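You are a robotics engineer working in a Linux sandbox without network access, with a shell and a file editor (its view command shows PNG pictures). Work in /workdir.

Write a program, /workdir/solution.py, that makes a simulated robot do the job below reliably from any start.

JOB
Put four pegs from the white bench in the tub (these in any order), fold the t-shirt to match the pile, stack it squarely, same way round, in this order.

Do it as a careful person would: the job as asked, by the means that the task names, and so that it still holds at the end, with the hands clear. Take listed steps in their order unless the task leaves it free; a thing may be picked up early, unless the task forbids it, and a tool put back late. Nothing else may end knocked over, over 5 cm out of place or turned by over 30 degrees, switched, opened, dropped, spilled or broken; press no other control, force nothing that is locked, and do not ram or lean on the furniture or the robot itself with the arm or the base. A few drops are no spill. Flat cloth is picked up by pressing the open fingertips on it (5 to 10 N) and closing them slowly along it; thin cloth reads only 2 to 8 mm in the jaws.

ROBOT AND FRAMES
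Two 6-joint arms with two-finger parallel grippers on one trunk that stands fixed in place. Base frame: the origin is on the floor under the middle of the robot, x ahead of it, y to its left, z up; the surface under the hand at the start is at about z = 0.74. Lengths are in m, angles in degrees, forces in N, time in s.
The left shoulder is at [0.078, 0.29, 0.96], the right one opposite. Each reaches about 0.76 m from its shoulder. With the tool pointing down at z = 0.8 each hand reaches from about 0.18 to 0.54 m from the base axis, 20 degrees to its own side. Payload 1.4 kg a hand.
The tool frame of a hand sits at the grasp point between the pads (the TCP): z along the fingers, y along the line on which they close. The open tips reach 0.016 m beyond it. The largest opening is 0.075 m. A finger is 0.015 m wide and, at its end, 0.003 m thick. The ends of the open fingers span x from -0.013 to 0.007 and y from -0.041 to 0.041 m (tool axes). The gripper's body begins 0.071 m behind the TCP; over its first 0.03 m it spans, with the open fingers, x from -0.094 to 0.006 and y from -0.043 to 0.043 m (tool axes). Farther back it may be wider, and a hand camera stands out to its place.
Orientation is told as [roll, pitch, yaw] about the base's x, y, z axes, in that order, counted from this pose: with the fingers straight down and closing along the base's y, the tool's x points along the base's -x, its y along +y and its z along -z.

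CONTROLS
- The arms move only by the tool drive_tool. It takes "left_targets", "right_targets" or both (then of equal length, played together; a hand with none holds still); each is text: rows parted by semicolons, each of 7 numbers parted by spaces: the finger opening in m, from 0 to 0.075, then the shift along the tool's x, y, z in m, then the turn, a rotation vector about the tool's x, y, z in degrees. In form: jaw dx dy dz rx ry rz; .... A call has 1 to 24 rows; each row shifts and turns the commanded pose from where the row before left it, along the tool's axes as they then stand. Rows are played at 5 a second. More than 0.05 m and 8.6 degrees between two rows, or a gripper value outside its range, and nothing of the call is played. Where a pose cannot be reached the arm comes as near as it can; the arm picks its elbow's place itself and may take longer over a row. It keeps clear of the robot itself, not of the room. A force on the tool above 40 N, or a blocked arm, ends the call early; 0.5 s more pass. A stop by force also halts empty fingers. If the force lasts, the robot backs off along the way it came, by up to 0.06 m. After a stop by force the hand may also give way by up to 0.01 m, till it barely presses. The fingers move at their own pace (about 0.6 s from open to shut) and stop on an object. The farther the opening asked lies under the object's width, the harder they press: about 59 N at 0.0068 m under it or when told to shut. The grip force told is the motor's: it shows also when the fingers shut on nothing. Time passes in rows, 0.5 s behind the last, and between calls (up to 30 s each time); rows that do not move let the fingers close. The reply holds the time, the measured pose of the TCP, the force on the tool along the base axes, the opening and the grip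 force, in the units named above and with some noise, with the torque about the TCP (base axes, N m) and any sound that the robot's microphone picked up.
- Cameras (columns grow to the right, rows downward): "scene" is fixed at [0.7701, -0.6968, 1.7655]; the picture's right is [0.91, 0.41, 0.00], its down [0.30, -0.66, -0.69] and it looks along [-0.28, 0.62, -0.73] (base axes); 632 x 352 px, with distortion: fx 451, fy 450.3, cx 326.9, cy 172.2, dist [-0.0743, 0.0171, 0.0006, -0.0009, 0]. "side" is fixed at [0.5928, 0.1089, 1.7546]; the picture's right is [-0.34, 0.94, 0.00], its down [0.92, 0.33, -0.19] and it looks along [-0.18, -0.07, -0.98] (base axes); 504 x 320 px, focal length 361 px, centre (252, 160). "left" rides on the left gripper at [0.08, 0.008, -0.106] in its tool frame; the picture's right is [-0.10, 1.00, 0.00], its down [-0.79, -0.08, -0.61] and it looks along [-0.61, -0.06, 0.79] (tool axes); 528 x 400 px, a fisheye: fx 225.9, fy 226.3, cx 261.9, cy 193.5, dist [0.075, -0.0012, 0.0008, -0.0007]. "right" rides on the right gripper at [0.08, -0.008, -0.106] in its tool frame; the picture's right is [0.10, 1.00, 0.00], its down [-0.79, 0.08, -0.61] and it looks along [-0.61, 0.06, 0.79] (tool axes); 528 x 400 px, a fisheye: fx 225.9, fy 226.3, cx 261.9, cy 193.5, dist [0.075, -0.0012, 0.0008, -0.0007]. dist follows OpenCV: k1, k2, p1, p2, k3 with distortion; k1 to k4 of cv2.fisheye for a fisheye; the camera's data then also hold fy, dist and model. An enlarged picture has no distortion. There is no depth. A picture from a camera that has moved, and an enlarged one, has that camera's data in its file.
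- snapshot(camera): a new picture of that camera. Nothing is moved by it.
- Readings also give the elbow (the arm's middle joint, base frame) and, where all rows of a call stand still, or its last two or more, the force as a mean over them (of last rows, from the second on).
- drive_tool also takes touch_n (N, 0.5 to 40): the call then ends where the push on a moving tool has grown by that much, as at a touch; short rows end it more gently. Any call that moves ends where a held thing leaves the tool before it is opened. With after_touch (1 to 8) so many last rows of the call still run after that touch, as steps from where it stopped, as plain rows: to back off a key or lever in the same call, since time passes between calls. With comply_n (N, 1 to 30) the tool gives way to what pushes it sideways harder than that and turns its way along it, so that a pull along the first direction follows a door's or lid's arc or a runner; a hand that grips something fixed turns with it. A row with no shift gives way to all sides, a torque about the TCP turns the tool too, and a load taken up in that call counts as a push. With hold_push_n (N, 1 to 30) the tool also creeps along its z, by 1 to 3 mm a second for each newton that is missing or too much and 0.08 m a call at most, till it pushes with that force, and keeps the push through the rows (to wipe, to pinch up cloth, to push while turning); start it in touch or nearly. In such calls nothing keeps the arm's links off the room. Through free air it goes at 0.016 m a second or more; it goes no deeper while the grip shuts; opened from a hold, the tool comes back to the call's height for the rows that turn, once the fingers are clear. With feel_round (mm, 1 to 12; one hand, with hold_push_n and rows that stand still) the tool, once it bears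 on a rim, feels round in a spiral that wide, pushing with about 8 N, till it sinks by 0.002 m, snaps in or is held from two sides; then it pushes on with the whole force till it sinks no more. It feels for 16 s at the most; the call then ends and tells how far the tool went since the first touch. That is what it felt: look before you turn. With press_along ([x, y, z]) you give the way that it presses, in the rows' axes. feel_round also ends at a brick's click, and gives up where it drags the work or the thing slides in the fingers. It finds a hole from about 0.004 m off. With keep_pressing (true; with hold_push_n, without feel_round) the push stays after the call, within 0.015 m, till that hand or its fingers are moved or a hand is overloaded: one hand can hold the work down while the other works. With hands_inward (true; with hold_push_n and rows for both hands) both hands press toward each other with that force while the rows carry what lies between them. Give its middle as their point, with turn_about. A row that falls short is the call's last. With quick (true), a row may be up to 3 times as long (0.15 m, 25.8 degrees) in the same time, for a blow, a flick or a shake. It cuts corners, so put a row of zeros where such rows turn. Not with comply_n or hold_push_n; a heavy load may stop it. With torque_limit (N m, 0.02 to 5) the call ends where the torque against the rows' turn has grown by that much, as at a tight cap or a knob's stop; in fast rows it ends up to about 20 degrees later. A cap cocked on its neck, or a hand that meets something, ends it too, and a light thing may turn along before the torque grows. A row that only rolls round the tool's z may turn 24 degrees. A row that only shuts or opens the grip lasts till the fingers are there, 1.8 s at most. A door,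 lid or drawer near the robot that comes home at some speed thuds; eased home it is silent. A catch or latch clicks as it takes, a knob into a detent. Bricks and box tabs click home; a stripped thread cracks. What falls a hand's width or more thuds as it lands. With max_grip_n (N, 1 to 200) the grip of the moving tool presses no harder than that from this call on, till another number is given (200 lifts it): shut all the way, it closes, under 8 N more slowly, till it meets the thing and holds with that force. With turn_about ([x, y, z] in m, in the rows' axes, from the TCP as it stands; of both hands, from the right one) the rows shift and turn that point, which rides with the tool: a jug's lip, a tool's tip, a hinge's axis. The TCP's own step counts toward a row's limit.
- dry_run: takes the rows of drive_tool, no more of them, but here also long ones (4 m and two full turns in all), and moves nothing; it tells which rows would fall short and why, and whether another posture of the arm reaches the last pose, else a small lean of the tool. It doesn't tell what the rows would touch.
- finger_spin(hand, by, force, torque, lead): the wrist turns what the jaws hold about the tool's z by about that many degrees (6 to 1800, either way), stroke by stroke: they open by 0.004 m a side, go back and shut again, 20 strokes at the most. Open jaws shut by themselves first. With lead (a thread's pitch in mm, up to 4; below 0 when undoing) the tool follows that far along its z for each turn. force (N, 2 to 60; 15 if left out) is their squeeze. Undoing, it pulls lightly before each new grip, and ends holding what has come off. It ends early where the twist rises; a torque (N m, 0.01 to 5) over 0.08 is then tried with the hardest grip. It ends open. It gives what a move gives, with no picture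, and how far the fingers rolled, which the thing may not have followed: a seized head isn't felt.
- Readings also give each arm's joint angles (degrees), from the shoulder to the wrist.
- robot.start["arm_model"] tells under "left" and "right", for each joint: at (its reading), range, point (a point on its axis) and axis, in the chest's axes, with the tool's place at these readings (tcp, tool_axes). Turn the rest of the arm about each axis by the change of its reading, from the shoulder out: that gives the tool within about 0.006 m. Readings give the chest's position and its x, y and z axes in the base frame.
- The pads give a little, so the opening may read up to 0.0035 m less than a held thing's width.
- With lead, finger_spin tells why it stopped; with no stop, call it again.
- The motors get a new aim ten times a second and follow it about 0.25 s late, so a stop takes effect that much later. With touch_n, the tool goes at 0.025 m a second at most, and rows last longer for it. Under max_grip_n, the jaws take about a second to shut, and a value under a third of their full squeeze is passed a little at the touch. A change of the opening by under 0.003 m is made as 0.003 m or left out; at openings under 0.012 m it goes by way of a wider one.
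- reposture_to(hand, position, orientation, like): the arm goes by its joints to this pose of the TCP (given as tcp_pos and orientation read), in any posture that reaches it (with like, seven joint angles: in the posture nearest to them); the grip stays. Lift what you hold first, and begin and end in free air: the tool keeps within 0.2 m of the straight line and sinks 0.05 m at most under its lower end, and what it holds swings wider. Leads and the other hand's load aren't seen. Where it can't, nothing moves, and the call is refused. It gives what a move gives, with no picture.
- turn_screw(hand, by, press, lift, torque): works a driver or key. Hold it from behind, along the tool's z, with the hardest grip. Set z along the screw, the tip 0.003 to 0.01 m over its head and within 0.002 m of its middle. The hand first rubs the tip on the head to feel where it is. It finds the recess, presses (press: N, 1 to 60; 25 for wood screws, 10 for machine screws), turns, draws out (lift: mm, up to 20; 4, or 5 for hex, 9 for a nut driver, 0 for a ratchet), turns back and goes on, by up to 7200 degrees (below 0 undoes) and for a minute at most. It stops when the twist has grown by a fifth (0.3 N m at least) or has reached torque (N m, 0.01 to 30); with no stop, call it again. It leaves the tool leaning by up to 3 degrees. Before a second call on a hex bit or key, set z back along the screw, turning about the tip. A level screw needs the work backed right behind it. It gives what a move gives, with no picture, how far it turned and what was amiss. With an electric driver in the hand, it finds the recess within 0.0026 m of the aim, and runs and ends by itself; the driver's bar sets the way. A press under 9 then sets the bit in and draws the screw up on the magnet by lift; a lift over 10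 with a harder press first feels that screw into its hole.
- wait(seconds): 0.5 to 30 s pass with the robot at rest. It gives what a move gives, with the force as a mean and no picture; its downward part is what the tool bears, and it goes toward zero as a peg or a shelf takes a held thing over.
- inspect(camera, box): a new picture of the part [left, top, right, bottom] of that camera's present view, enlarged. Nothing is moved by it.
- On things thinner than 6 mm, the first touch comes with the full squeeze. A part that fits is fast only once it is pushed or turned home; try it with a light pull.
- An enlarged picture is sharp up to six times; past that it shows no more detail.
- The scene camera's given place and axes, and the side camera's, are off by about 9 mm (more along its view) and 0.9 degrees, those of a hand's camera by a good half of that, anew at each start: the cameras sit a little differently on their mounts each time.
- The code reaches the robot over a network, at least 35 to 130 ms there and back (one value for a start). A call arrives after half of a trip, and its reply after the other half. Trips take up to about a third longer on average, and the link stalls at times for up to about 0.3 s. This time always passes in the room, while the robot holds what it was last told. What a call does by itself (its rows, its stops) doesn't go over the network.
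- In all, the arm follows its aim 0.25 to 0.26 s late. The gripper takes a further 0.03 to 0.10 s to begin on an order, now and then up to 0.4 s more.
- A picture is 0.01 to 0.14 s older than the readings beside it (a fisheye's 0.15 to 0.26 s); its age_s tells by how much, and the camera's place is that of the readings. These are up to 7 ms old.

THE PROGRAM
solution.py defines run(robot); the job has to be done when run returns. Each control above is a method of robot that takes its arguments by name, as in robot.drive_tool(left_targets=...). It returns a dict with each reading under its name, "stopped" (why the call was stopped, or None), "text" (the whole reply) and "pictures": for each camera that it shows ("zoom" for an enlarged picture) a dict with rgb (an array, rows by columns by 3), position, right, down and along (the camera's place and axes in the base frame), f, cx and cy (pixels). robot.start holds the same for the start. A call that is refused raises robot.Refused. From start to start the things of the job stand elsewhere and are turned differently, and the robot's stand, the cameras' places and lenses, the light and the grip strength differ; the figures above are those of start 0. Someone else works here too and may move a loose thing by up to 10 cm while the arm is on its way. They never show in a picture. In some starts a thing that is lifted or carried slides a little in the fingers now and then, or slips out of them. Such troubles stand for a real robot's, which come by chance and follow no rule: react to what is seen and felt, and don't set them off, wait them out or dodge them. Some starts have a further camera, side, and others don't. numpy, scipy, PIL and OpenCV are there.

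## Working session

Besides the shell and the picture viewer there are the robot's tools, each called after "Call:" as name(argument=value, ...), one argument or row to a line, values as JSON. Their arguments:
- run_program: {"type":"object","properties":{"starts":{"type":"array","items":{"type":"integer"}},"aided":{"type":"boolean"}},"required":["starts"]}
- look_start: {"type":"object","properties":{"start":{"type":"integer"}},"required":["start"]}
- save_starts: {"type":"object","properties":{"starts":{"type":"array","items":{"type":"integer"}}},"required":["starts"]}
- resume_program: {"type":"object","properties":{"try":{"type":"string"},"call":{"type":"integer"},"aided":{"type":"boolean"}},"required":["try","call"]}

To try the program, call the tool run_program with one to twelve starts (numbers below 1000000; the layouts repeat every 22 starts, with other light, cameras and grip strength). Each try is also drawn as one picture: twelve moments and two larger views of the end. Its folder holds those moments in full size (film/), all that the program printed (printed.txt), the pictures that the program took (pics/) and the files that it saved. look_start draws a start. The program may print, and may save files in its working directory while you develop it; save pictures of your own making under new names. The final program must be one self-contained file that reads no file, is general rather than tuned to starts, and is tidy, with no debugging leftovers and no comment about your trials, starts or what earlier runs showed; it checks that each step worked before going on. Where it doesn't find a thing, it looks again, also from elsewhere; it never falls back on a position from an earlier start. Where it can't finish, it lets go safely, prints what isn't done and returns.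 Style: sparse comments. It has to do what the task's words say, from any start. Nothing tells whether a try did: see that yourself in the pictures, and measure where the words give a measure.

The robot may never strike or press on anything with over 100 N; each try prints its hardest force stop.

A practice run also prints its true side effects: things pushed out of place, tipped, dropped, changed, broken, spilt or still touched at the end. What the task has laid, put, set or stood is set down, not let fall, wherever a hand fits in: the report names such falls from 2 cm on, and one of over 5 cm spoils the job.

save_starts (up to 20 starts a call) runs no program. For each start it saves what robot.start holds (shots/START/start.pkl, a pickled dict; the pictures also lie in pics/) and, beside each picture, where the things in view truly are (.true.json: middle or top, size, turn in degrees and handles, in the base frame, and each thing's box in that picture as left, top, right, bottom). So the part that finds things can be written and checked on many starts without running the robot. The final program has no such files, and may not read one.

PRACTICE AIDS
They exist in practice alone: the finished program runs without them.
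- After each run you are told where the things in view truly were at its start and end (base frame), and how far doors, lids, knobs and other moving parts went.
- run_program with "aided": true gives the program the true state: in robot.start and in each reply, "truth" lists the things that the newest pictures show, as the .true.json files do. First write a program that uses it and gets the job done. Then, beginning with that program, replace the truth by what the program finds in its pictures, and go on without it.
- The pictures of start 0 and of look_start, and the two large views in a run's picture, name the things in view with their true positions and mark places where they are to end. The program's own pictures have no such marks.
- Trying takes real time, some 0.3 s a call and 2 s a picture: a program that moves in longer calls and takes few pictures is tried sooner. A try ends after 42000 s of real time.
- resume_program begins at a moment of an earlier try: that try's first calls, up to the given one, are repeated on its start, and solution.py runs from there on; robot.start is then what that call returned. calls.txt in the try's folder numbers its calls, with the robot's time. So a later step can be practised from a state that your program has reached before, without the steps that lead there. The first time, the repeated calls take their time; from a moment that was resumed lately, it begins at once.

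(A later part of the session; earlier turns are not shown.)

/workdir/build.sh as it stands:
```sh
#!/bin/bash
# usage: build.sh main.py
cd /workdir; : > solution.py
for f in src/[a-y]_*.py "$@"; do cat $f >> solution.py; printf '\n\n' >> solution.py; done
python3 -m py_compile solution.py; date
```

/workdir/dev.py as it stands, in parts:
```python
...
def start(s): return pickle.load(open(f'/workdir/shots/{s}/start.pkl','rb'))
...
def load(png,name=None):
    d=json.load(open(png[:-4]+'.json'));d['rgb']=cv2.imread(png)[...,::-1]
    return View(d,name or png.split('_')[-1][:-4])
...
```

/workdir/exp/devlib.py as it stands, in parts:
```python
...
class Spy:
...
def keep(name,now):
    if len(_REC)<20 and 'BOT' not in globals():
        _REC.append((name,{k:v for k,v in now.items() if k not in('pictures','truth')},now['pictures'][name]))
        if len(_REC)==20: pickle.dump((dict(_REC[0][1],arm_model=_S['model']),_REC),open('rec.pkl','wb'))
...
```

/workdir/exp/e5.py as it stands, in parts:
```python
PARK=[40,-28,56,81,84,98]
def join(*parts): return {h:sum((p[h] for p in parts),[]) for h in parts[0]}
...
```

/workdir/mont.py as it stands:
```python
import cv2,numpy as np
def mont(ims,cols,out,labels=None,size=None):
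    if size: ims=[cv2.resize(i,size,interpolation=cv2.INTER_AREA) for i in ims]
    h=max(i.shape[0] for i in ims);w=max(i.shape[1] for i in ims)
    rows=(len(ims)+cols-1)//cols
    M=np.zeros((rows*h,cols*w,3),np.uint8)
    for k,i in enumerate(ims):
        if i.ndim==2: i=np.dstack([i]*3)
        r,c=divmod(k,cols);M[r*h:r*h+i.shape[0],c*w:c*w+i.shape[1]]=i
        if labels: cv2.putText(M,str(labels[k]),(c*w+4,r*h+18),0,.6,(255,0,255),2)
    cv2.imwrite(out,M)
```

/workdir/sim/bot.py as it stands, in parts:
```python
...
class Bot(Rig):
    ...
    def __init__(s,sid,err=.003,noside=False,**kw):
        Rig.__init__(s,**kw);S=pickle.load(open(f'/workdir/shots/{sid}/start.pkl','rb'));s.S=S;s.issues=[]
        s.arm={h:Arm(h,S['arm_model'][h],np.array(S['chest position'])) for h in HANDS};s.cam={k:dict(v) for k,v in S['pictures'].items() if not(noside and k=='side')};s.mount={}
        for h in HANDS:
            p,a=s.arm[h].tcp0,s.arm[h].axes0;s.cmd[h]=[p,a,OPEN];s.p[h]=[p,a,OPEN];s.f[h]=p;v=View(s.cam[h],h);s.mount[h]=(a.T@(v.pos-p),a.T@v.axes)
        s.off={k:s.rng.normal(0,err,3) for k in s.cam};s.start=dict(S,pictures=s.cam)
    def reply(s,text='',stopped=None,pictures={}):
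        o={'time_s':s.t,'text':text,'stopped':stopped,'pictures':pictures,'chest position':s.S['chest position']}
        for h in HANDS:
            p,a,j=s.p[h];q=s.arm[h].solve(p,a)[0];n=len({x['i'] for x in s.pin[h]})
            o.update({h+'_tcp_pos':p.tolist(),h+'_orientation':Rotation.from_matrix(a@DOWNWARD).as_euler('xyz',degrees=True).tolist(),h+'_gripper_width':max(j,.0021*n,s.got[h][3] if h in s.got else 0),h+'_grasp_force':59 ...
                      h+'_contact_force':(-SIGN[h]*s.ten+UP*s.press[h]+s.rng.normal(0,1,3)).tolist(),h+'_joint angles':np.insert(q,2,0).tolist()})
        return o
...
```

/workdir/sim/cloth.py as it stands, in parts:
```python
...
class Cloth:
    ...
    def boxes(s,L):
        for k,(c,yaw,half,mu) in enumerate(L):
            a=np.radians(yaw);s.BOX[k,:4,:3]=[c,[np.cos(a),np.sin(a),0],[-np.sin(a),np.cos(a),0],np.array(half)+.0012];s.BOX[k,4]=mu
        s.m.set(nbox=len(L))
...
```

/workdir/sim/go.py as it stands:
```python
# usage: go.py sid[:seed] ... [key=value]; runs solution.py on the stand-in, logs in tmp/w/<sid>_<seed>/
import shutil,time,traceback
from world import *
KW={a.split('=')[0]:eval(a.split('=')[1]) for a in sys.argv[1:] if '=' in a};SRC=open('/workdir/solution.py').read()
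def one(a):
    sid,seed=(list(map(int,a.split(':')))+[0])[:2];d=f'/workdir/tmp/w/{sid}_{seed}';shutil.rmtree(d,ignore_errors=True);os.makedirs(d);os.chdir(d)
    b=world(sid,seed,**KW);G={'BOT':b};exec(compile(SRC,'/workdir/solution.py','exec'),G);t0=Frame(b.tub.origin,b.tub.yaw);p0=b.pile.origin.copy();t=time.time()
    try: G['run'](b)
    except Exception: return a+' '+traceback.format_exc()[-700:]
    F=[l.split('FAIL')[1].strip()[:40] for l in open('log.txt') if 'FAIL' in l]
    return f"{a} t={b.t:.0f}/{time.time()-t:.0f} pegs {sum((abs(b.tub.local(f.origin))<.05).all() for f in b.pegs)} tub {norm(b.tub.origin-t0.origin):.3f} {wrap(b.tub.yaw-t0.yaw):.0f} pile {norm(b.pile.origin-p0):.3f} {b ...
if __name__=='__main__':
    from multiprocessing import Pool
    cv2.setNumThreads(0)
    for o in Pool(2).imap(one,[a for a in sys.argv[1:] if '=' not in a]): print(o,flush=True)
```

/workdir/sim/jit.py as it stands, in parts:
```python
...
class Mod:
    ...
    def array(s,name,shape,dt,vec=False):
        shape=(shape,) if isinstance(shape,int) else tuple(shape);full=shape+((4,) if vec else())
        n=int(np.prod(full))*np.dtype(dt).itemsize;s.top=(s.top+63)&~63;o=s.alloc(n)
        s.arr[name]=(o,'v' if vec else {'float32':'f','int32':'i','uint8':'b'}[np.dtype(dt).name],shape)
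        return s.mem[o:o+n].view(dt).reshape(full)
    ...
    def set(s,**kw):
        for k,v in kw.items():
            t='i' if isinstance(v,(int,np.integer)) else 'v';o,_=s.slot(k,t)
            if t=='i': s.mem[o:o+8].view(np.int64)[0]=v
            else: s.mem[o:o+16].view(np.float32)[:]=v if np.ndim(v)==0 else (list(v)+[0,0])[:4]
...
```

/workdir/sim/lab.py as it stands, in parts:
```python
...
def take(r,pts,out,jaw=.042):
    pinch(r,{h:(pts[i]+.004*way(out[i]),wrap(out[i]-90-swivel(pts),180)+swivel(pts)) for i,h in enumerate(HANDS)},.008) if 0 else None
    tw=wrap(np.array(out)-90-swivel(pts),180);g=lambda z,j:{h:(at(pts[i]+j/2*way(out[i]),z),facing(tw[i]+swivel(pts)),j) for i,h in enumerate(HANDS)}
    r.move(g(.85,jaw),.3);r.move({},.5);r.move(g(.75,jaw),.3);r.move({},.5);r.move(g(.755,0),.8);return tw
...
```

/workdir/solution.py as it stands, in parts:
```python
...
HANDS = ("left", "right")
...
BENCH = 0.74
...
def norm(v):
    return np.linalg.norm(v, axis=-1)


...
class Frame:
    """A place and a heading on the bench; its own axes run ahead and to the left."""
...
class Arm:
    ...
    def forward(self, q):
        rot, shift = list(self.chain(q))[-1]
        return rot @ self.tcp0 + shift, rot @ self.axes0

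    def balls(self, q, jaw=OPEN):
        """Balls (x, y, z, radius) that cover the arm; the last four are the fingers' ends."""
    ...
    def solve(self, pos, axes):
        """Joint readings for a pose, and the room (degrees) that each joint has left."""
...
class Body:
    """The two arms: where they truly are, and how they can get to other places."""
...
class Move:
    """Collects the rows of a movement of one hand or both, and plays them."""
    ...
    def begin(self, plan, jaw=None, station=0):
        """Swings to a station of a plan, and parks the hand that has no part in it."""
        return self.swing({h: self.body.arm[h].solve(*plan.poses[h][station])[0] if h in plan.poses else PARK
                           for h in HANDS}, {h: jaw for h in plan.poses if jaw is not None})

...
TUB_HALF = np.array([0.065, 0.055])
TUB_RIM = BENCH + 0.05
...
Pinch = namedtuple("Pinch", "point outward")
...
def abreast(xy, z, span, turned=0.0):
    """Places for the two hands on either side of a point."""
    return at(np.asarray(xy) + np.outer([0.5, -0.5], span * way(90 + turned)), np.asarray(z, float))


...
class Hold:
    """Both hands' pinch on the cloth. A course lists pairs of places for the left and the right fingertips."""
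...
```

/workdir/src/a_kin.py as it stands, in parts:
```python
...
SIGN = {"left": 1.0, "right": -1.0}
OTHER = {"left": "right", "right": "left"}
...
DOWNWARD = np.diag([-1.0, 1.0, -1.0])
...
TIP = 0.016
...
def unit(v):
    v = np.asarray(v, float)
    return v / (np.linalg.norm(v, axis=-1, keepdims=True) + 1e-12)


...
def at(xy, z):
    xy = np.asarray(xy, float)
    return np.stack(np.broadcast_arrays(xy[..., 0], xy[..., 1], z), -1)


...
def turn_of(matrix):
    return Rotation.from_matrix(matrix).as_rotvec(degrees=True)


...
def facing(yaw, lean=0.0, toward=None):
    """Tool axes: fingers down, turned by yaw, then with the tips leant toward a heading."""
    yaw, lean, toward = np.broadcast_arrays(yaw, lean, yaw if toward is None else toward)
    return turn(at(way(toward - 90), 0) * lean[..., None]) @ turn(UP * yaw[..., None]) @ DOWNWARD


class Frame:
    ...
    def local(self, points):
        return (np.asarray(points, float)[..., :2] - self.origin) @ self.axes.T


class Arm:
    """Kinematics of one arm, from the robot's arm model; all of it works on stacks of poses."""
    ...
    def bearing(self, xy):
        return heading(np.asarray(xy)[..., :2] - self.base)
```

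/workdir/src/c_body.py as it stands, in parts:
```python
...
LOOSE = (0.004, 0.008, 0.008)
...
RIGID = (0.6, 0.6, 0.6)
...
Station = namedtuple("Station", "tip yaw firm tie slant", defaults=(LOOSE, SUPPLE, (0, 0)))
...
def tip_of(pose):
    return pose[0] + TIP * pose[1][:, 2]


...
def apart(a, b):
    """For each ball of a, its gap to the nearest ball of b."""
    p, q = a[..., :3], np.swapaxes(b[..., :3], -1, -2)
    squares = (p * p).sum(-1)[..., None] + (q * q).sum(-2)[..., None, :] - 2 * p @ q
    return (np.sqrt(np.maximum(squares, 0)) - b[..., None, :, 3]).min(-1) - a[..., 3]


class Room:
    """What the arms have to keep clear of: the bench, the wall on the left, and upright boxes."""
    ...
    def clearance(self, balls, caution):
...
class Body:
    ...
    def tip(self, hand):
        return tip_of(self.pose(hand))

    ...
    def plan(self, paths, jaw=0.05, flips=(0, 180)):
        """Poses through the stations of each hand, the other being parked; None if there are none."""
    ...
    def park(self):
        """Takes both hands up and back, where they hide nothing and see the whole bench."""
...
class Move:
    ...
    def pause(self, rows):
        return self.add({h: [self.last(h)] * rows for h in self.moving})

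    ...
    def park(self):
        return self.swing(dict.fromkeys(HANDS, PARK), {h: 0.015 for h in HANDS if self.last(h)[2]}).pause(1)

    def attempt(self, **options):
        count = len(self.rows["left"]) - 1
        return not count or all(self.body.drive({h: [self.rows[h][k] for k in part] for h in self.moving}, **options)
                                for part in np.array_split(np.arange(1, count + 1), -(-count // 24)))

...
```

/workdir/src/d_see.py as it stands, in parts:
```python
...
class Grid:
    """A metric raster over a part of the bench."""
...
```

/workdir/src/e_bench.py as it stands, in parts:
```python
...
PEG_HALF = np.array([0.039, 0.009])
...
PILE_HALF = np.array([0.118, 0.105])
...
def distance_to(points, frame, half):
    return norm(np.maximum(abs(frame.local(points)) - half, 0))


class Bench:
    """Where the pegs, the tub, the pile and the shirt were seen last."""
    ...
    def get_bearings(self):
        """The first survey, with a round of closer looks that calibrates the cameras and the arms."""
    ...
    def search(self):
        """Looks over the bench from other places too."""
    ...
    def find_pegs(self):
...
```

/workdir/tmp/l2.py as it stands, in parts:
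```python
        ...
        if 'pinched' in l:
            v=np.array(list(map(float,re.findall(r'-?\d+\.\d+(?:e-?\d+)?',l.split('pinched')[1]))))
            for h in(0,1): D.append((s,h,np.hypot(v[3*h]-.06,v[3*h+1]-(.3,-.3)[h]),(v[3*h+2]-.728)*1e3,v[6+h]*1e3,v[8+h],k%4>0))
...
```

```bash
cd /workdir && cat dev.py && cat tmp/x5.py && grep -l dry_run exp/* old/* runs/*/solution.py | head
```

```text
import glob,pickle,json,sys,os
for _f in sorted(glob.glob('/workdir/src/[a-y]_*.py')): exec(compile(open(_f).read(),_f,'exec'))
from mont import mont
np.set_printoptions(precision=4,suppress=True,linewidth=170)
def start(s): return pickle.load(open(f'/workdir/shots/{s}/start.pkl','rb'))
def truth(s):
    T={}
    for f in glob.glob(f'/workdir/shots/{s}/pics/*.true.json'):
        for t in json.load(open(f))['things']:
            t.pop('box',None); T[json.dumps(t)]=t
    return list(T.values())
def load(png,name=None):
    d=json.load(open(png[:-4]+'.json'));d['rgb']=cv2.imread(png)[...,::-1]
    return View(d,name or png.split('_')[-1][:-4])
def ortho(v,x0=-.1,x1=1.1,y0=-1,y1=.7,res=.004,z=.74):
    X,Y=np.meshgrid(np.arange(x1,x0,-res),np.arange(y1,y0,-res),indexing='ij')
    p=v.project(np.dstack([X,Y,X*0+z])).astype(np.float32)
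    return cv2.remap(v.rgb,p[...,0],p[...,1],cv2.INTER_LINEAR)[...,::-1].copy()
exec(open('/workdir/dev.py').read())
import time
V={}
class R: start=start(11)
b=Body(R);B=Bench(b);K=Stack(B);S=Shirt(B)
def draw(*a): pass
b.room.boxes['tub']=Frame((.48,.38),0),TUB_HALF,BENCH,TUB_RIM
def fold(pinches,course,**m):
    t=time.time();h=Hold(b,pinches,leaving(course,0.015*unit((course[-1]-course[0])[:,:2])),**m)
    print('cost',h.plan and h.plan.cost,time.time()-t)
    if h.plan:
        for l,r in zip(*[h.approach.poses[n]+h.plan.poses[n] for n in HANDS]): print(tip_of(l).round(2),b.arm['left'].solve(*l)[0].round(),l[1][:,2].round(2),b.arm['right'].solve(*r)[0].round(),r[1][:,2].round(2))
S.fold=fold
S.fold_in_half(Box(Frame((.395,.07),90),np.array([.218,.103]),0,1))
print(b.arm['left'].range)
a=b.arm['left'];p,ax=a.forward(PARK);print(a.outreach(PARK),norm((p-ax@a.offset)[:2]-a.base))
for q in ([40,-28,56,81,84,98],PARK,[26,-26,62,83,70,83],[26,-22,58,83,70,83],[26,-24,66,80,70,83]):
    q=np.array(q,float);p,ax=a.forward(q);print(q,a.outreach(q),p,ax[:,2],b.arm['right'].forward(q)[0])
exp/e5.py
runs/003_start0/solution.py
runs/009_start11/solution.py
runs/009_start14/solution.py
runs/009_start16/solution.py
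runs/009_start17/solution.py
runs/010_start11/solution.py
runs/010_start14/solution.py
runs/010_start16/solution.py
runs/010_start17/solution.py
```

```bash
cd /workdir && grep -n dry_run exp/e5.py runs/003_start0/solution.py | cut -c1-250; grep -i -m5 "row" runs/003_start0/printed.txt | cut -c1-400; cat > tmp/k1.py <<'EOF'
exec(open('/workdir/dev.py').read())
V={}
def log(*a): pass
def setup(sid,run='014'):
    class R: start=globals()['start'](sid)
    b=Body(R);st=pickle.load(open(f'runs/{run}_start{sid}/state.pkl','rb'))
    for h,x in zip(HANDS,st[2]): b.arm[h].bias=x;b.order[h]=b.model[h].forward(PARK);b.jaw[h]=.015
    b.room.boxes['tub']=Frame((.48,.38),0),TUB_HALF,BENCH,TUB_RIM
    return b
for sid,pts,out,row in [(17,[[0.644, 0.204], [0.292, 0.1636]],[77,135],7),(0,[[0.573, 0.2019], [0.2742, 0.135]],[55,145],8),(19,[[0.2918, -0.0794], [0.5965, -0.1449]],[180,-30],8)]:
    b=setup(sid);pts=np.array(pts);h=Hold(b,[Pinch(p,o) for p,o in zip(pts,out)],[abreast([.42,.08],1.23,.316)])
    m=Move(b).begin(h.approach,.042);print(sid,[b.arm[x].bias.round(1) for x in HANDS])
    for k in range(len(m.rows['left'])):
        Q={x:b.arm[x].solve(*m.rows[x][k][:2])[0] for x in HANDS};A,B=[b.arm[x].balls(Q[x],.042) for x in HANDS]
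        D=norm(A[:,None,:3]-B[:,:3])-A[:,None,3]-B[:,3];print(k,Q['left'].round(),Q['right'].round(),D.min().round(3),np.unravel_index(D.argmin(),D.shape))
EOF
python3 - < tmp/k1.py | sed 's/np.int64//g'
```

```text
exp/e5.py:49:            D.append((b.pose('left'),b.aim['right'],e,robot.dry_run(right_targets=row)['text']))
runs/003_start0/solution.py:14:    r=robot.dry_run(right_targets='0.075 -0.4 0 0 0 0 0'); print(time.time()-t, r['text']); t=time.time()
right hand out of reach, approached as far as the arm can: row 6 (row 6: joint 4 at its end (1 is at the shoulder); short by 0.007 m and 0.0 degrees)
0.512242317199707 right hand would fall short: row 1 (row 1: joint 4 at its end (1 is at the shoulder); short by 0.397 m and 0.0 degrees; no clear posture reaches the last pose from here)
17 [array([ 0.2,  0.8,  0.1, -0.5, -1.2,  0. ]), array([-1.8,  2.3, -0.3,  4.1,  0.2,  1.1])]
0 [ 26. -32.  66.  83.  70.  83.] [ 26. -32.  66.  83.  70.  83.] 0.248 ((22), (21))
1 [ 26. -32.  66.  83.  70.  83.] [ 31. -20.  63.  80.  73.  75.] 0.218 ((22), (21))
2 [ 26. -32.  66.  83.  70.  83.] [40. -1. 57. 76. 77. 62.] 0.172 ((22), (14))
3 [ 26. -32.  66.  83.  70.  83.] [47. 17. 52. 72. 81. 51.] 0.145 ((21), (14))
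4 [ 26. -32.  66.  83.  70.  83.] [55. 33. 47. 68. 85. 40.] 0.126 ((22), (9))
5 [ 26. -32.  66.  83.  70.  83.] [61. 48. 42. 65. 89. 30.] 0.128 ((21), (8))
6 [ 25. -28.  67.  79.  70.  77.] [66. 58. 39. 63. 91. 23.] 0.131 ((21), (8))
7 [ 21. -15.  69.  66.  71.  61.] [66. 58. 39. 63. 91. 23.] 0.091 ((21), (8))
8 [17. -2. 72. 54. 72. 45.] [66. 58. 39. 63. 91. 23.] 0.058 ((14), (8))
9 [14. 10. 74. 42. 73. 29.] [66. 58. 39. 63. 91. 23.] 0.019 ((14), (9))
10 [10. 22. 76. 31. 74. 14.] [66. 58. 39. 63. 91. 23.] 0.055 ((14), (10))
11 [ 7. 33. 78. 19. 75. -2.] [66. 58. 39. 63. 91. 23.] 0.052 ((3), (9))
12 [  4.  41.  80.  12.  75. -12.] [66. 58. 39. 63. 91. 23.] 0.033 ((3), (10))
13 [  4.  44.  80.   9.  75. -16.] [66. 58. 39. 63. 91. 23.] 0.023 ((3), (10))
0 [array([-2.3,  0.3, -0.7,  3.6, -1.1,  1. ]), array([ 2.5, -0.3,  0.2, -2.7,  2.7, -3.1])]
0 [ 26. -32.  66.  83.  70.  83.] [ 26. -32.  66.  83.  70.  83.] 0.255 ((22), (21))
1 [ 24. -25.  67.  78.  71.  73.] [ 30. -23.  63.  82.  72.  77.] 0.207 ((22), (21))
2 [ 22. -13.  68.  70.  72.  55.] [35. -8. 59. 81. 75. 66.] 0.14 ((22), (21))
3 [19. -1. 69. 63. 73. 38.] [41.  6. 55. 80. 78. 56.] 0.107 ((14), (21))
4 [16. 11. 70. 55. 75. 22.] [47. 20. 51. 79. 80. 45.] 0.074 ((14), (21))
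5 [14. 23. 70. 48. 76.  5.] [52. 34. 47. 78. 83. 35.] 0.05 ((8), (10))
6 [ 11.  34.  71.  40.  77. -11.] [58. 48. 43. 77. 86. 26.] 0.024 ((7), (10))
7 [  9.  41.  72.  36.  78. -21.] [61. 57. 41. 76. 88. 19.] 0.023 ((3), (10))
8 [  9.  44.  72.  34.  78. -25.] [63. 60. 40. 76. 88. 17.] 0.024 ((3), (10))
19 [array([ 0.8, -0.5,  0.2, -2.8, -0.3, -2.1]), array([-1.3, -0.1,  1.4, -0.5,  0.3, -1.3])]
0 [ 26. -32.  66.  83.  70.  83.] [ 26. -32.  66.  83.  70.  83.] 0.251 ((22), (21))
1 [ 29. -24.  64.  83.  72.  76.] [ 25. -24.  65.  79.  69.  71.] 0.204 ((22), (21))
2 [ 34. -10.  61.  83.  75.  64.] [ 22. -11.  63.  73.  68.  52.] 0.138 ((22), (21))
3 [39.  4. 58. 82. 78. 52.] [20.  3. 61. 67. 67. 33.] 0.112 ((16), (17))
4 [45. 18. 55. 82. 81. 40.] [17. 16. 59. 61. 66. 14.] 0.066 ((16), (17))
5 [50. 31. 52. 82. 84. 28.] [15. 29. 58. 55. 65. -5.] 0.066 ((10), (8))
6 [55. 45. 49. 81. 87. 16.] [ 13.  42.  56.  49.  64. -25.] 0.036 ((10), (7))
7 [58. 54. 47. 81. 89.  9.] [ 11.  51.  55.  45.  63. -37.] 0.028 ((10), (3))
8 [60. 58. 46. 81. 89.  6.] [ 10.  54.  54.  44.  63. -42.] 0.023 ((10), (3))
```

```bash
cd /workdir && cat > exp/e9.py <<'EOF'
V={}
def rows_for(b,h,Q):
    pos,axes=b.model[h].forward(Q);lp,la=b.order[h];T=[]
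    for p,a in zip(pos,axes):
        T.append(" ".join("%.5f"%v for v in(.042,*(la.T@(p-lp)),*turn_of(la.T@a))));lp,la=p,a
    return "; ".join(T)
def sample(b,h,g,n,lo,hi):
    arm=b.model[h];tip=g.uniform(lo,hi,(n,3));tip[::2,2]=g.uniform(.735,.8,len(tip[::2]));out=arm.bearing(tip)
    ax=facing(out+g.uniform(-105,105,n),g.uniform(-15,65,n),out+g.normal(0,40,n));pos=tip-TIP*ax[...,2];q,room=arm.solve(pos,ax);ok=room.min(1)>5
    return q[ok],pos[ok],ax[ok],arm.balls(q[ok],.042)
def probes(b,robot,g,N):
    D=[];room=Room();room.wall=9;S={h:sample(b,h,g,14000,[.22,-.33,.74],[.7,.33,1.3]) for h in HANDS}
    for h in HANDS: ok=room.clearance(S[h][3],0)[:,:-4].min(1)>.02;S[h]=[x[ok] for x in S[h]]
    I=[g.integers(len(S[h][0]),size=30000) for h in HANDS];A,B=S['left'][3][I[0]],S['right'][3][I[1]];gap=apart(A,B).min(1);seen={};s=np.linspace(0,1,7)[1:,None]
    for k in np.flatnonzero((gap>.045)&(gap<.07)):
        G=norm(A[k][:,None,:3]-B[k][:,:3])-A[k][:,None,3]-B[k][:,3];i,j=np.unravel_index(G.argmin(),G.shape)
        if seen.get((i,j),0)>(8 if max(i,j)<15 else 1): continue
        h=HANDS[g.integers(2)];n=HANDS.index(h);d=unit(SIGN[h]*unit(B[k][j,:3]-A[k][i,:3])+g.normal(0,.15,3))*.09;Q={x:S[x][0][I[m][k]] for m,x in enumerate(HANDS)}
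        q,r=b.model[h].solve(S[h][1][I[n][k]]+d,S[h][2][I[n][k]]);W={x:PARK+(Q[x]-PARK)*s for x in HANDS}
        if r.min()<3 or apart(*[b.model[x].balls(W[x],.042) for x in HANDS]).min()<.04 or room.clearance(b.model[h].balls(q),0)[:-8].min()<0: continue
        seen[i,j]=seen.get((i,j),0)+1
        try: t=robot.dry_run(**{x+'_targets':rows_for(b,x,np.vstack([W[x],q if x==h else Q[x]])) for x in HANDS})['text']
        except robot.Refused as e: t='REF '+str(e)
        D.append(('arm',h,Q,d,t))
        if len(D)>=N: break
    for h in HANDS:
        q0,pos,ax,A=sample(b,h,g,9000,[.13,-.45,.74],[.36,.45,1.05]);C=Room();C.wall=9;A2=A+[0,0,1,0];C.boxes={k:(f,hf,lo+1,hi+1) for k,(f,hf,lo,hi) in C.boxes.items()};c=C.clearance(A2,0);seen={};cnt=0
        for k in np.flatnonzero((c.min(1)>.025)&(c.min(1)<.045)):
            i=c[k].argmin();d=unit(-unit([C.clearance(A2[k]+np.r_[e*.001,0],0)[i]-c[k,i] for e in np.eye(3)])+g.normal(0,.1,3))*.08
            q,r=b.model[h].solve(pos[k]+d,ax[k]);W=PARK+(q0[k]-PARK)*s;BW=b.model[h].balls(W,.042)
            if seen.get(i,0)>N//30 or r.min()<2 or C.clearance(BW+[0,0,1,0],0).min()<.02 or apart(BW,b.model[OTHER[h]].balls(PARK)).min()<.04: continue
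            seen[i]=seen.get(i,0)+1;cnt+=1
            try: t=robot.dry_run(**{h+'_targets':rows_for(b,h,np.vstack([W,q]))})['text']
            except robot.Refused as e: t='REF '+str(e)
            D.append(('body',h,{h:q0[k]},d,t))
            if cnt>=N//6: break
    return D
def run(robot):
    robot=Spy(robot); b=Body(robot); B=Bench(b); B.get_bearings();g=np.random.default_rng(int(abs(robot.start['left_tcp_pos'][1])*1e5))
    R=[]
    for h in HANDS:
        spots=Grid((.24,-.6),(.72,.36),.01).xy.reshape(-1,2)
        gap=np.min([B.edge.local(spots)[:,0]+.03,cKDTree(B.grid.xy[B.shirt]).query(spots)[0]-.08,distance_to(spots,B.tub,TUB_HALF),distance_to(spots,B.pile,PILE_HALF)]+[distance_to(spots,p,PEG_HALF) for p in B.find_pegs()],0)
        spots=spots[gap>.06];rr=norm(spots-b.arm[h].base)
        for r in(.22,.32,.45,.55,.63):
            for k in np.argsort(abs(rr-r)+g.uniform(0,.02,len(rr)))[:5]:
                yaw=b.arm[h].bearing(spots[k])+g.uniform(-40,40);dp=.004+.012*rr[k]**2*8
                p=b.plan({h:[Station(at(spots[k],BENCH+u),yaw,LOOSE,RIGID) for u in(.12,.018,-dp/2,-dp)]},.02)
                if p and p.cost<20:
                    for m in[lambda:Move(b).begin(p,.02).take(p,1,speed=.15),lambda:Move(b).take(p,2,speed=.04),lambda:Move(b).take(p,3,speed=.04),lambda:Move(b).take(p,0,speed=.15)]:
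                        m().pause(3).attempt();R.append((h,b.order[h],{k:v for k,v in b.now.items() if k not in('pictures','truth')}))
                    break
    b.park();pickle.dump((_S['model'],[b.arm[h].bias for h in HANDS],R),open('press.pkl','wb'))
    if 'BOT' in globals(): robot.r.dry_run=lambda **k:{'text':''}
    D=probes(b,robot,g,600);pickle.dump((_S['model'],D),open('dry.pkl','wb'));log(len(D))
EOF
./build.sh exp/devlib.py exp/e9.py; export OPENBLAS_NUM_THREADS=1; cd sim; time python3 go.py 11; tail -3 ../tmp/w/11_0/log.txt; python3 -c "
import pickle,collections
D=pickle.load(open('/workdir/tmp/w/11_0/dry.pkl','rb'))[1];print(collections.Counter((d[0],d[1]) for d in D),len(pickle.load(open('/workdir/tmp/w/11_0/press.pkl','rb'))[2]))"
```

```text
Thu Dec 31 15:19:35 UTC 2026
11 t=129/8 pegs 0 tub 0.000 0 pile 0.000 ['78 left bench', '78 left bench', '78 left bench'] 0 []
[34 37s 5] pegs [[array([0.241, 0.295]), 150], [array([0.374, 0.005]), 139], [array([0.371, 0.094]), 43], [array([0.563, 0.011]), 5]]
[54 81s 6] pegs [[array([0.241, 0.295]), 150], [array([0.374, 0.005]), 139], [array([0.371, 0.094]), 43], [array([0.563, 0.011]), 5]]
[651 129s 8] 576
Counter({('arm', 'left'): 190, ('arm', 'right'): 186, ('body', 'left'): 100, ('body', 'right'): 100}) 40
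real	0m9.105s
user	0m8.271s
sys	0m0.737s
```

Call:
run_program(
  starts=[0,5,11,14,18,19],
)

```text
start 0: the program ran to its end; ended at 202 s after 647 calls; force stops 0; side effects: none; picture: runs/015_start0/film.png
truly, at the start (base frame, m): peg middle [0.587, 0.206, 0.748], turned 98.0 degrees; peg tub top [0.368, 0.313, 0.744], turned 165.0 degrees; peg middle [0.347, -0.192, 0.748], turned -151.0 degrees; peg middle [0.732, 0.043, 0.748], turned -71.0 degrees; peg middle [0.485, 0.067, 0.748], turned -86.0 degrees; teal t-shirt middle [0.564, -0.202, 0.77], its own corners (two of the hem, then the upper outer ends) [[0.483, -0.195, 0.742], [0.557, -0.232, 0.745], [0.566, -0.288, 0.741], [0.494, -0.123, 0.741]], the middle of its top edge [0.665, -0.209, 0.749], 18% lying open; tub middle [0.368, 0.313, 0.765], turned 165.0 degrees
truly, at the end (base frame, m): peg middle [0.587, 0.206, 0.748], turned 98.0 degrees; peg tub top [0.368, 0.313, 0.744], turned 165.0 degrees; peg middle [0.347, -0.192, 0.748], turned -151.0 degrees; peg middle [0.732, 0.043, 0.748], turned -71.0 degrees; peg middle [0.485, 0.067, 0.748], turned -86.0 degrees; teal t-shirt middle [0.564, -0.202, 0.77], its own corners (two of the hem, then the upper outer ends) [[0.483, -0.195, 0.742], [0.557, -0.232, 0.745], [0.566, -0.288, 0.741], [0.494, -0.123, 0.741]], the middle of its top edge [0.665, -0.209, 0.749], 18% lying open

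start 5: the program ran to its end; ended at 166 s after 649 calls; force stops 0; side effects: none; picture: runs/015_start5/film.png
truly, at the start (base frame, m): peg middle [0.22, 0.295, 0.748], turned 170.0 degrees; peg tub top [0.354, 0.179, 0.744], turned 111.0 degrees; peg middle [0.492, 0.023, 0.748], turned 175.0 degrees; peg middle [0.627, 0.074, 0.748], turned -61.0 degrees; peg middle [0.709, -0.144, 0.748], turned -122.0 degrees; teal t-shirt middle [0.353, -0.231, 0.77], its own corners (two of the hem, then the upper outer ends) [[0.272, -0.234, 0.742], [0.35, -0.262, 0.745], [0.365, -0.317, 0.741], [0.274, -0.162, 0.741]], the middle of its top edge [0.454, -0.227, 0.749], 17% lying open; tub middle [0.354, 0.179, 0.765], turned 111.0 degrees
truly, at the end (base frame, m): peg middle [0.22, 0.295, 0.748], turned 170.0 degrees; peg tub top [0.354, 0.179, 0.744], turned 111.0 degrees; peg middle [0.492, 0.023, 0.748], turned 175.0 degrees; peg middle [0.627, 0.074, 0.748], turned -61.0 degrees; peg middle [0.709, -0.144, 0.748], turned -122.0 degrees; teal t-shirt middle [0.353, -0.231, 0.77], its own corners (two of the hem, then the upper outer ends) [[0.272, -0.234, 0.742], [0.35, -0.262, 0.745], [0.365, -0.317, 0.741], [0.274, -0.162, 0.741]], the middle of its top edge [0.454, -0.227, 0.749], 17% lying open

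start 11: the program ran to its end; ended at 192 s after 631 calls; force stops 0; side effects: none; picture: runs/015_start11/film.png
truly, at the start (base frame, m): peg middle [0.244, 0.296, 0.748], turned 150.0 degrees; peg tub top [0.685, 0.222, 0.744], turned 113.0 degrees; peg middle [0.375, 0.005, 0.748], turned 139.0 degrees; peg middle [0.563, 0.009, 0.748], turned 5.0 degrees; peg middle [0.373, 0.093, 0.748], turned -137.0 degrees; teal t-shirt middle [0.349, -0.216, 0.77], its own corners (two of the hem, then the upper outer ends) [[0.269, -0.226, 0.742], [0.349, -0.247, 0.745], [0.37, -0.3, 0.741], [0.264, -0.154, 0.741]], the middle of its top edge [0.45, -0.202, 0.749], 18% lying open
truly, at the end (base frame, m): peg middle [0.244, 0.296, 0.748], turned 150.0 degrees; peg tub top [0.685, 0.222, 0.744], turned 113.0 degrees; peg middle [0.375, 0.005, 0.748], turned 139.0 degrees; peg middle [0.563, 0.009, 0.748], turned 5.0 degrees; peg middle [0.373, 0.093, 0.748], turned -137.0 degrees; teal t-shirt middle [0.349, -0.216, 0.77], its own corners (two of the hem, then the upper outer ends) [[0.269, -0.226, 0.742], [0.349, -0.247, 0.745], [0.37, -0.3, 0.741], [0.264, -0.154, 0.741]], the middle of its top edge [0.45, -0.202, 0.749], 18% lying open

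start 14: the program ran to its end; ended at 175 s after 618 calls; force stops 0; side effects: none; picture: runs/015_start14/film.png
truly, at the start (base frame, m): peg middle [0.448, 0.075, 0.748], turned 168.0 degrees; peg tub top [0.644, -0.01, 0.744], turned 59.0 degrees; peg middle [0.385, 0.321, 0.748], turned 37.0 degrees; peg middle [0.732, 0.386, 0.748], turned 105.0 degrees; peg middle [0.264, 0.263, 0.748], turned 12.0 degrees; teal t-shirt middle [0.352, -0.22, 0.77], its own corners (two of the hem, then the upper outer ends) [[0.271, -0.214, 0.742], [0.346, -0.25, 0.745], [0.356, -0.306, 0.741], [0.28, -0.142, 0.741]], the middle of its top edge [0.453, -0.225, 0.749], 18% lying open
truly, at the end (base frame, m): peg middle [0.448, 0.075, 0.748], turned 168.0 degrees; peg tub top [0.644, -0.01, 0.744], turned 59.0 degrees; peg middle [0.385, 0.321, 0.748], turned 37.0 degrees; peg middle [0.732, 0.386, 0.748], turned 105.0 degrees; peg middle [0.264, 0.263, 0.748], turned 12.0 degrees; teal t-shirt middle [0.352, -0.22, 0.77], its own corners (two of the hem, then the upper outer ends) [[0.271, -0.214, 0.742], [0.346, -0.25, 0.745], [0.356, -0.306, 0.741], [0.28, -0.142, 0.741]], the middle of its top edge [0.453, -0.225, 0.749], 18% lying open

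start 18: the program ran to its end; ended at 162 s after 617 calls; force stops 0; side effects: none; picture: runs/015_start18/film.png
truly, at the start (base frame, m): peg middle [0.225, -0.057, 0.748], turned -178.0 degrees; peg tub top [0.689, 0.124, 0.744], turned 4.0 degrees; peg middle [0.766, 0.264, 0.748], turned 48.0 degrees; peg middle [0.361, -0.018, 0.748], turned -85.0 degrees; peg middle [0.226, 0.306, 0.748], turned 168.0 degrees; teal t-shirt middle [0.349, -0.214, 0.77], its own corners (two of the hem, then the upper outer ends) [[0.269, -0.225, 0.742], [0.349, -0.245, 0.745], [0.37, -0.298, 0.741], [0.264, -0.153, 0.741]], the middle of its top edge [0.45, -0.199, 0.749], 18% lying open; folded teal t-shirt middle [0.396, -0.473, 0.771], turned -74.0 degrees; folded teal t-shirt middle [0.398, -0.474, 0.75], turned -77.0 degrees; tub middle [0.689, 0.124, 0.765], turned 4.0 degrees
truly, at the end (base frame, m): peg middle [0.225, -0.057, 0.748], turned -178.0 degrees; peg tub top [0.689, 0.124, 0.744], turned 4.0 degrees; peg middle [0.766, 0.264, 0.748], turned 48.0 degrees; peg middle [0.361, -0.018, 0.748], turned -85.0 degrees; peg middle [0.226, 0.306, 0.748], turned 168.0 degrees; teal t-shirt middle [0.349, -0.214, 0.77], its own corners (two of the hem, then the upper outer ends) [[0.269, -0.225, 0.742], [0.349, -0.245, 0.745], [0.37, -0.298, 0.741], [0.264, -0.153, 0.741]], the middle of its top edge [0.45, -0.199, 0.749], 18% lying open

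start 19: the program ran to its end; ended at 203 s after 646 calls; force stops 0; side effects: none; picture: runs/015_start19/film.png
truly, at the start (base frame, m): peg middle [0.611, 0.079, 0.748], turned -13.0 degrees; peg tub top [0.715, 0.204, 0.744], turned -143.0 degrees; peg middle [0.409, 0.047, 0.748], turned 100.0 degrees; peg middle [0.348, 0.377, 0.748], turned -35.0 degrees; peg middle [0.461, 0.39, 0.748], turned 56.0 degrees; teal t-shirt middle [0.431, -0.195, 0.77], its own corners (two of the hem, then the upper outer ends) [[0.352, -0.183, 0.742], [0.423, -0.225, 0.745], [0.429, -0.282, 0.741], [0.367, -0.113, 0.741]], the middle of its top edge [0.532, -0.209, 0.749], 18% lying open
truly, at the end (base frame, m): peg middle [0.611, 0.079, 0.748], turned -13.0 degrees; peg tub top [0.715, 0.204, 0.744], turned -143.0 degrees; peg middle [0.409, 0.047, 0.748], turned 100.0 degrees; peg middle [0.348, 0.377, 0.748], turned -35.0 degrees; peg middle [0.461, 0.39, 0.748], turned 56.0 degrees; teal t-shirt middle [0.431, -0.195, 0.77], its own corners (two of the hem, then the upper outer ends) [[0.352, -0.183, 0.742], [0.423, -0.225, 0.745], [0.429, -0.282, 0.741], [0.367, -0.113, 0.741]], the middle of its top edge [0.532, -0.209, 0.749], 18% lying open
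```

```bash
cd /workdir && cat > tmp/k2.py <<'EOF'
exec(open('/workdir/dev.py').read())
import re,collections
X=[];Y=[]
for s in(0,5,11,14,18,19):
    M,bias,R=pickle.load(open(f'runs/015_start{s}/press.pkl','rb'));o=[]
    for k,(h,order,now) in enumerate(R):
        a=Arm(h,M[h],np.array(now['chest position']));qc=a.solve(*order)[0]
        pose=(np.array(now[h+'_tcp_pos']),Rotation.from_euler('xyz',now[h+'_orientation'],degrees=True).as_matrix()@DOWNWARD);q=a.solve(*pose)[0]
        J=np.array([np.r_[(a.forward(q+e)[0]-a.forward(q)[0])/np.radians(.1),turn_of(a.forward(q+e)[1]@a.forward(q)[1].T)/.1] for e in .1*np.eye(6)])
        tau=J@np.r_[now[h+'_contact_force'],now[h+'_wrist_torque']];X.append(np.radians(q-qc));Y.append(tau)
        a.bias=bias[HANDS.index(h)];P=a.forward(q);t=tip_of(P);tc=tip_of(a.forward(qc));out=unit(t[:2]-a.base)
        low=min((P[0]+P[1]@[x,y,TIP])[2] for x in(-.013,.007) for y in(-.013,.013))
        if k%4==2: o.append('%s r%.2f l%2.0f F%4.1f z%+.0f/%+.0f dr%+.0f'%(h[0],norm(t[:2]-a.base),np.degrees(np.arccos(-P[1][2,2])),now[h+'_contact_force'][2],(t[2]-.74)*1e3,(low-.74)*1e3,(t-tc)[:2]@out*1e3))
    print(s,' | '.join(o))
X=np.array(X);Y=np.array(Y)
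for j in range(6): p=np.polyfit(Y[:,j],X[:,j],1);print(j,1/p[0],np.degrees(p[1]),np.corrcoef(X[:,j],Y[:,j])[0,1],np.degrees(X[:,j].std()),Y[:,j].std())
C=collections.Counter()
for s in(0,5,11,14,18,19):
    for d in pickle.load(open(f'runs/015_start{s}/dry.pkl','rb'))[1]: C[d[0],re.sub(r'left|right','H',re.sub(r'\d+\.\d+','N',d[4]))[:130]]+=1
for k,v in C.most_common(12): print(v,k)
EOF
python3 - < tmp/k2.py
```

```text
0 l r0.25 l 7 F17.1 z+2/+1 dr+1 | l r0.32 l 3 F10.4 z+3/+3 dr+2 | l r0.45 l 3 F 9.7 z+1/+0 dr+2 | l r0.56 l22 F11.9 z+5/+1 dr+1 | l r0.63 l38 F16.0 z+5/-0 dr+4 | r r0.23 l 3 F11.4 z-1/-2 dr+2 | r r0.32 l 3 F 8.2 z-0/-1 dr+2 | r r0.46 l 3 F 8.7 z+1/+1 dr+2 | r r0.55 l21 F13.3 z+5/+2 dr+2 | r r0.63 l38 F14.5 z+9/-0 dr+3
5 l r0.24 l 4 F13.2 z+2/+1 dr+1 | l r0.31 l 3 F 9.5 z+0/-0 dr+1 | l r0.45 l 3 F 8.5 z+0/-0 dr+1 | l r0.55 l19 F12.1 z+4/-1 dr+2 | l r0.63 l36 F17.2 z+7/-1 dr+0 | r r0.22 l 3 F11.1 z-1/-1 dr+2 | r r0.29 l 6 F10.7 z-1/-2 dr+2 | r r0.46 l 3 F 8.9 z+1/+0 dr+3 | r r0.55 l22 F11.0 z+2/-3 dr+2 | r r0.63 l38 F13.2 z+0/-4 dr+2
11 l r0.22 l 3 F 8.6 z-1/-2 dr+2 | l r0.32 l 3 F 8.5 z-2/-3 dr+2 | l r0.45 l 3 F 7.6 z-3/-4 dr+2 | l r0.55 l19 F 9.9 z-1/-5 dr+3 | l r0.63 l38 F14.5 z-0/-6 dr+4 | r r0.23 l 3 F11.1 z-0/-1 dr+1 | r r0.32 l 3 F11.7 z-0/-1 dr+2 | r r0.45 l 3 F 6.9 z-3/-3 dr+1 | r r0.55 l21 F11.4 z-0/-5 dr+1 | r r0.63 l36 F15.4 z+5/-2 dr+3
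14 l r0.22 l 9 F10.0 z+1/-1 dr+2 | l r0.32 l 3 F 9.9 z+0/-0 dr+1 | l r0.45 l 3 F 8.9 z+0/-1 dr+2 | l r0.55 l21 F11.9 z+3/-2 dr+2 | l r0.63 l36 F16.7 z+6/-2 dr+2 | r r0.22 l 1 F 9.3 z-1/-1 dr+1 | r r0.32 l 3 F 8.6 z-1/-1 dr+2 | r r0.45 l 3 F 8.5 z-0/-1 dr+2 | r r0.55 l19 F 8.6 z-2/-6 dr+0 | r r0.64 l39 F12.4 z-3/-7 dr+4
18 l r0.22 l10 F 7.4 z-0/-3 dr+2 | l r0.32 l 3 F 8.5 z-3/-3 dr+2 | l r0.45 l 3 F 6.7 z-4/-5 dr+2 | l r0.55 l20 F 9.9 z-3/-7 dr+2 | l r0.63 l37 F14.5 z+1/-7 dr+1 | r r0.36 l 3 F 9.3 z+1/+1 dr+1 | r r0.36 l 7 F 9.4 z+2/-0 dr+0 | r r0.45 l 3 F 8.6 z+2/+1 dr+1 | r r0.55 l21 F10.1 z+0/-4 dr+4 | r r0.63 l36 F16.0 z+7/-1 dr+1
19 l r0.23 l 2 F11.4 z+0/-0 dr+1 | l r0.32 l 3 F10.8 z+1/+1 dr+1 | l r0.45 l 3 F 9.4 z+3/+2 dr+1 | l r0.55 l22 F13.4 z+7/+2 dr+1 | l r0.64 l38 F18.0 z+10/+3 dr+4 | r r0.22 l 3 F 9.3 z-2/-2 dr+0 | r r0.32 l 3 F 7.8 z-1/-2 dr+1 | r r0.45 l 3 F 7.1 z-2/-2 dr+2 | r r0.55 l21 F 9.8 z-0/-4 dr+2 | r r0.64 l46 F10.8 z-0/-6 dr+8
0 1063.223871154104 0.02151087201959154 0.08264090318485325 0.15785005291790444 0.24207050324423723
1 75.51366091172612 -0.12980136454726213 0.9571043540173093 1.4691875705053283 1.85327313573086
2 123.63740589073849 -0.04058241486201283 0.4065087325415091 0.6981647229185547 0.6124279914551473
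3 18.577254645538503 0.13747253482308555 0.8014532790570471 1.660104922186408 0.4313925583566359
4 44.71790270518687 0.05165067725588706 0.4305804225487856 0.35820642513309264 0.1203778120370317
5 39.60152551468065 0.02228716305129205 0.28385746343571583 0.2109949457653191 0.04139631217336471
1275 ('arm', 'H hand would fall short: row 7 (row 7: the arm would meet the other arm; short by N m and N degrees; another posture of the arm re')
872 ('arm', 'every row is in reach')
601 ('body', "H hand would fall short: row 7 (row 7: the arm would meet the robot's body; short by N m and N degrees; no clear posture reaches t")
556 ('body', 'every row is in reach')
25 ('body', "H hand would fall short: row 6, 7 (row 6: the arm would meet the robot's body; short by N m and N degrees; no clear posture reache")
10 ('body', 'H hand would fall short: row 7 (row 7: the arm would meet the other arm; short by N m and N degrees; no clear posture reaches the ')
8 ('arm', 'H hand would fall short: row 7 (row 7: the arm would meet the other arm; short by N m and N degrees; no clear posture reaches the ')
4 ('body', "H hand would fall short: row 5, 6, 7 (row 5: the arm would meet the robot's body; short by N m and N degrees; no clear posture rea")
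2 ('arm', "H hand would fall short: row 6 (row 6: the arm would meet the robot's body; short by N m and N degrees; another posture of the arm")
2 ('body', "H hand would fall short: row 7 (row 7: the arm would meet the robot's body; short by N m and N degrees; another posture of the arm")
2 ('body', "H hand would fall short: row 6, 7 (row 6: the arm would meet the robot's body; short by N m and N degrees; another posture of the ")
1 ('arm', "H hand would fall short: row 7 (row 7: the arm would meet the robot's body; short by N m and N degrees; no clear posture reaches t")
```

```bash
cd /workdir && cat > tmp/k3.py <<'EOF'
exec(open('/workdir/dev.py').read())
import re,collections
ARM=[];BOD=[]
for s in(0,5,11,14,18,19):
    M,D=pickle.load(open(f'runs/015_start{s}/dry.pkl','rb'));A={h:Arm(h,M[h],np.array(start(s)['chest position'])) for h in HANDS}
    for kind,h,Q,d,t in D:
        m=re.search(r'short: row 7 \(row 7: the arm would meet the (\w+).*?short by (\d\.\d+)',t)
        if m and m[1]==('other' if kind=='arm' else 'robot'): sh=float(m[2])
        elif 'every' in t: sh=-1
        else: continue
        p,a=A[h].forward(Q[h]);Q=dict(Q);Q[h]=A[h].solve(p+d-unit(d)*max(sh,0),a)[0]
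        (ARM if kind=='arm' else BOD).append((s,h,Q,sh,{x:A[x].balls(Q[x],.042) for x in Q},d))
pickle.dump((ARM,BOD),open('tmp/dry.pkl','wb'))
print(sorted(collections.Counter(x[3] for x in ARM).items()))
R=collections.defaultdict(list)
for s,h,Q,sh,B,d in ARM:
    a,b=B['left'],B['right'];G=norm(a[:,None,:3]-b[:,:3])-a[:,None,3]-b[:,3];i,j=np.unravel_index(G.argmin(),G.shape)
    if sh>=0: R[int(i)].append(G.min());R[int(j)].append(G.min())
for k in sorted(R): print('ball',k,len(R[k]),(np.percentile(R[k],[0,10,50,90,100])*1e3).round())
room=Room();room.wall=9;room.boxes={k:(f,hf,lo+1,hi+1) for k,(f,hf,lo,hi) in room.boxes.items()};R=collections.defaultdict(list)
for s,h,Q,sh,B,d in BOD:
    c=room.clearance(B[h]+[0,0,1,0],0)
    if sh>=0: R[int(c.argmin())].append(c.min())
for k in sorted(R): print('body',k,len(R[k]),(np.percentile(R[k],[0,10,50,90,100])*1e3).round())
EOF
python3 - < tmp/k3.py
```

```text
[(-1, 872), (0.003, 2), (0.004, 39), (0.005, 5), (0.006, 37), (0.007, 38), (0.008, 29), (0.009, 29), (0.01, 45), (0.011, 39), (0.012, 31), (0.013, 45), (0.014, 51), (0.015, 36), (0.016, 38), (0.017, 48), (0.018, 52), (0.019, 34), (0.02, 46), (0.021, 31), (0.022, 33), (0.023, 35), (0.024, 34), (0.025, 31), (0.026, 44), (0.027, 29), (0.028, 33), (0.029, 21), (0.03, 21), (0.031, 28), (0.032, 24), (0.033, 20), (0.034, 19), (0.035, 17), (0.036, 18), (0.037, 22), (0.038, 16), (0.039, 11), (0.04, 3), (0.041, 14), (0.042, 5), (0.043, 7), (0.044, 7), (0.045, 10), (0.046, 10), (0.047, 5), (0.048, 5), (0.049, 15), (0.051, 11), (0.052, 6), (0.053, 2), (0.054, 3), (0.055, 5), (0.056, 4), (0.057, 1), (0.058, 2), (0.059, 2), (0.06, 5), (0.061, 4), (0.062, 3), (0.063, 1), (0.064, 2), (0.065, 2), (0.066, 3), (0.067, 2), (0.068, 3), (0.069, 1), (0.072, 1), (0.073, 4), (0.074, 1), (0.075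, 1), (0.076, 1), (0.084, 1)]
ball 0 1 [-9. -9. -9. -9. -9.]
ball 1 14 [-23. -19. -15. -14.  -6.]
ball 2 27 [-19. -15. -10.   1.  21.]
ball 3 112 [-13.  -6.   4.  30.  42.]
ball 4 74 [-27.  -2.  21.  33.  43.]
ball 5 61 [-6.  7. 26. 36. 43.]
ball 6 92 [-22. -15.   2.  23.  33.]
ball 7 86 [-25. -18.  -9.   4.  40.]
ball 8 132 [-25. -19. -10.   2.  12.]
ball 9 261 [-24. -13.  -5.   2.  21.]
ball 10 795 [-34. -21. -11.   9.  39.]
ball 11 108 [-28. -19. -13.  -5.   0.]
ball 12 43 [-28. -25. -16.  -5.  10.]
ball 14 167 [-25. -19. -10.  -2.  33.]
ball 15 149 [-33. -20.  -4.  28.  43.]
ball 16 139 [-26. -20.  -4.  23.  42.]
ball 17 17 [-34. -33. -20.  -2.  15.]
ball 18 31 [-33. -27. -18.   8.  28.]
ball 19 7 [-31. -29. -23. -18. -11.]
ball 20 7 [-26. -24. -19. -10.  -7.]
ball 21 125 [-29. -15.  -1.  26.  42.]
ball 22 118 [-30. -16.  -3.  12.  43.]
body 0 7 [24. 28. 38. 42. 42.]
body 4 1 [-1. -1. -1. -1. -1.]
body 9 61 [-41. -32. -19.  -5.  21.]
body 11 38 [-33. -27. -11.   5.  20.]
body 12 7 [-35. -29. -20.  -0.   4.]
body 13 1 [1. 1. 1. 1. 1.]
body 14 127 [-45. -24.   7.  19.  35.]
body 15 70 [-33. -25.  -2.   8.  14.]
body 16 62 [-39. -27.  -5.   7.  12.]
body 17 70 [-34. -22.  -8.   2.  20.]
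body 18 64 [-37. -25.  -9.  -1.  13.]
body 19 18 [-26. -24.  -9.   5.  17.]
body 20 10 [-26. -20. -16.   0.   4.]
body 21 37 [-30. -25.  -4.  21.  39.]
body 22 30 [-33. -22.  -7.  21.  31.]
```

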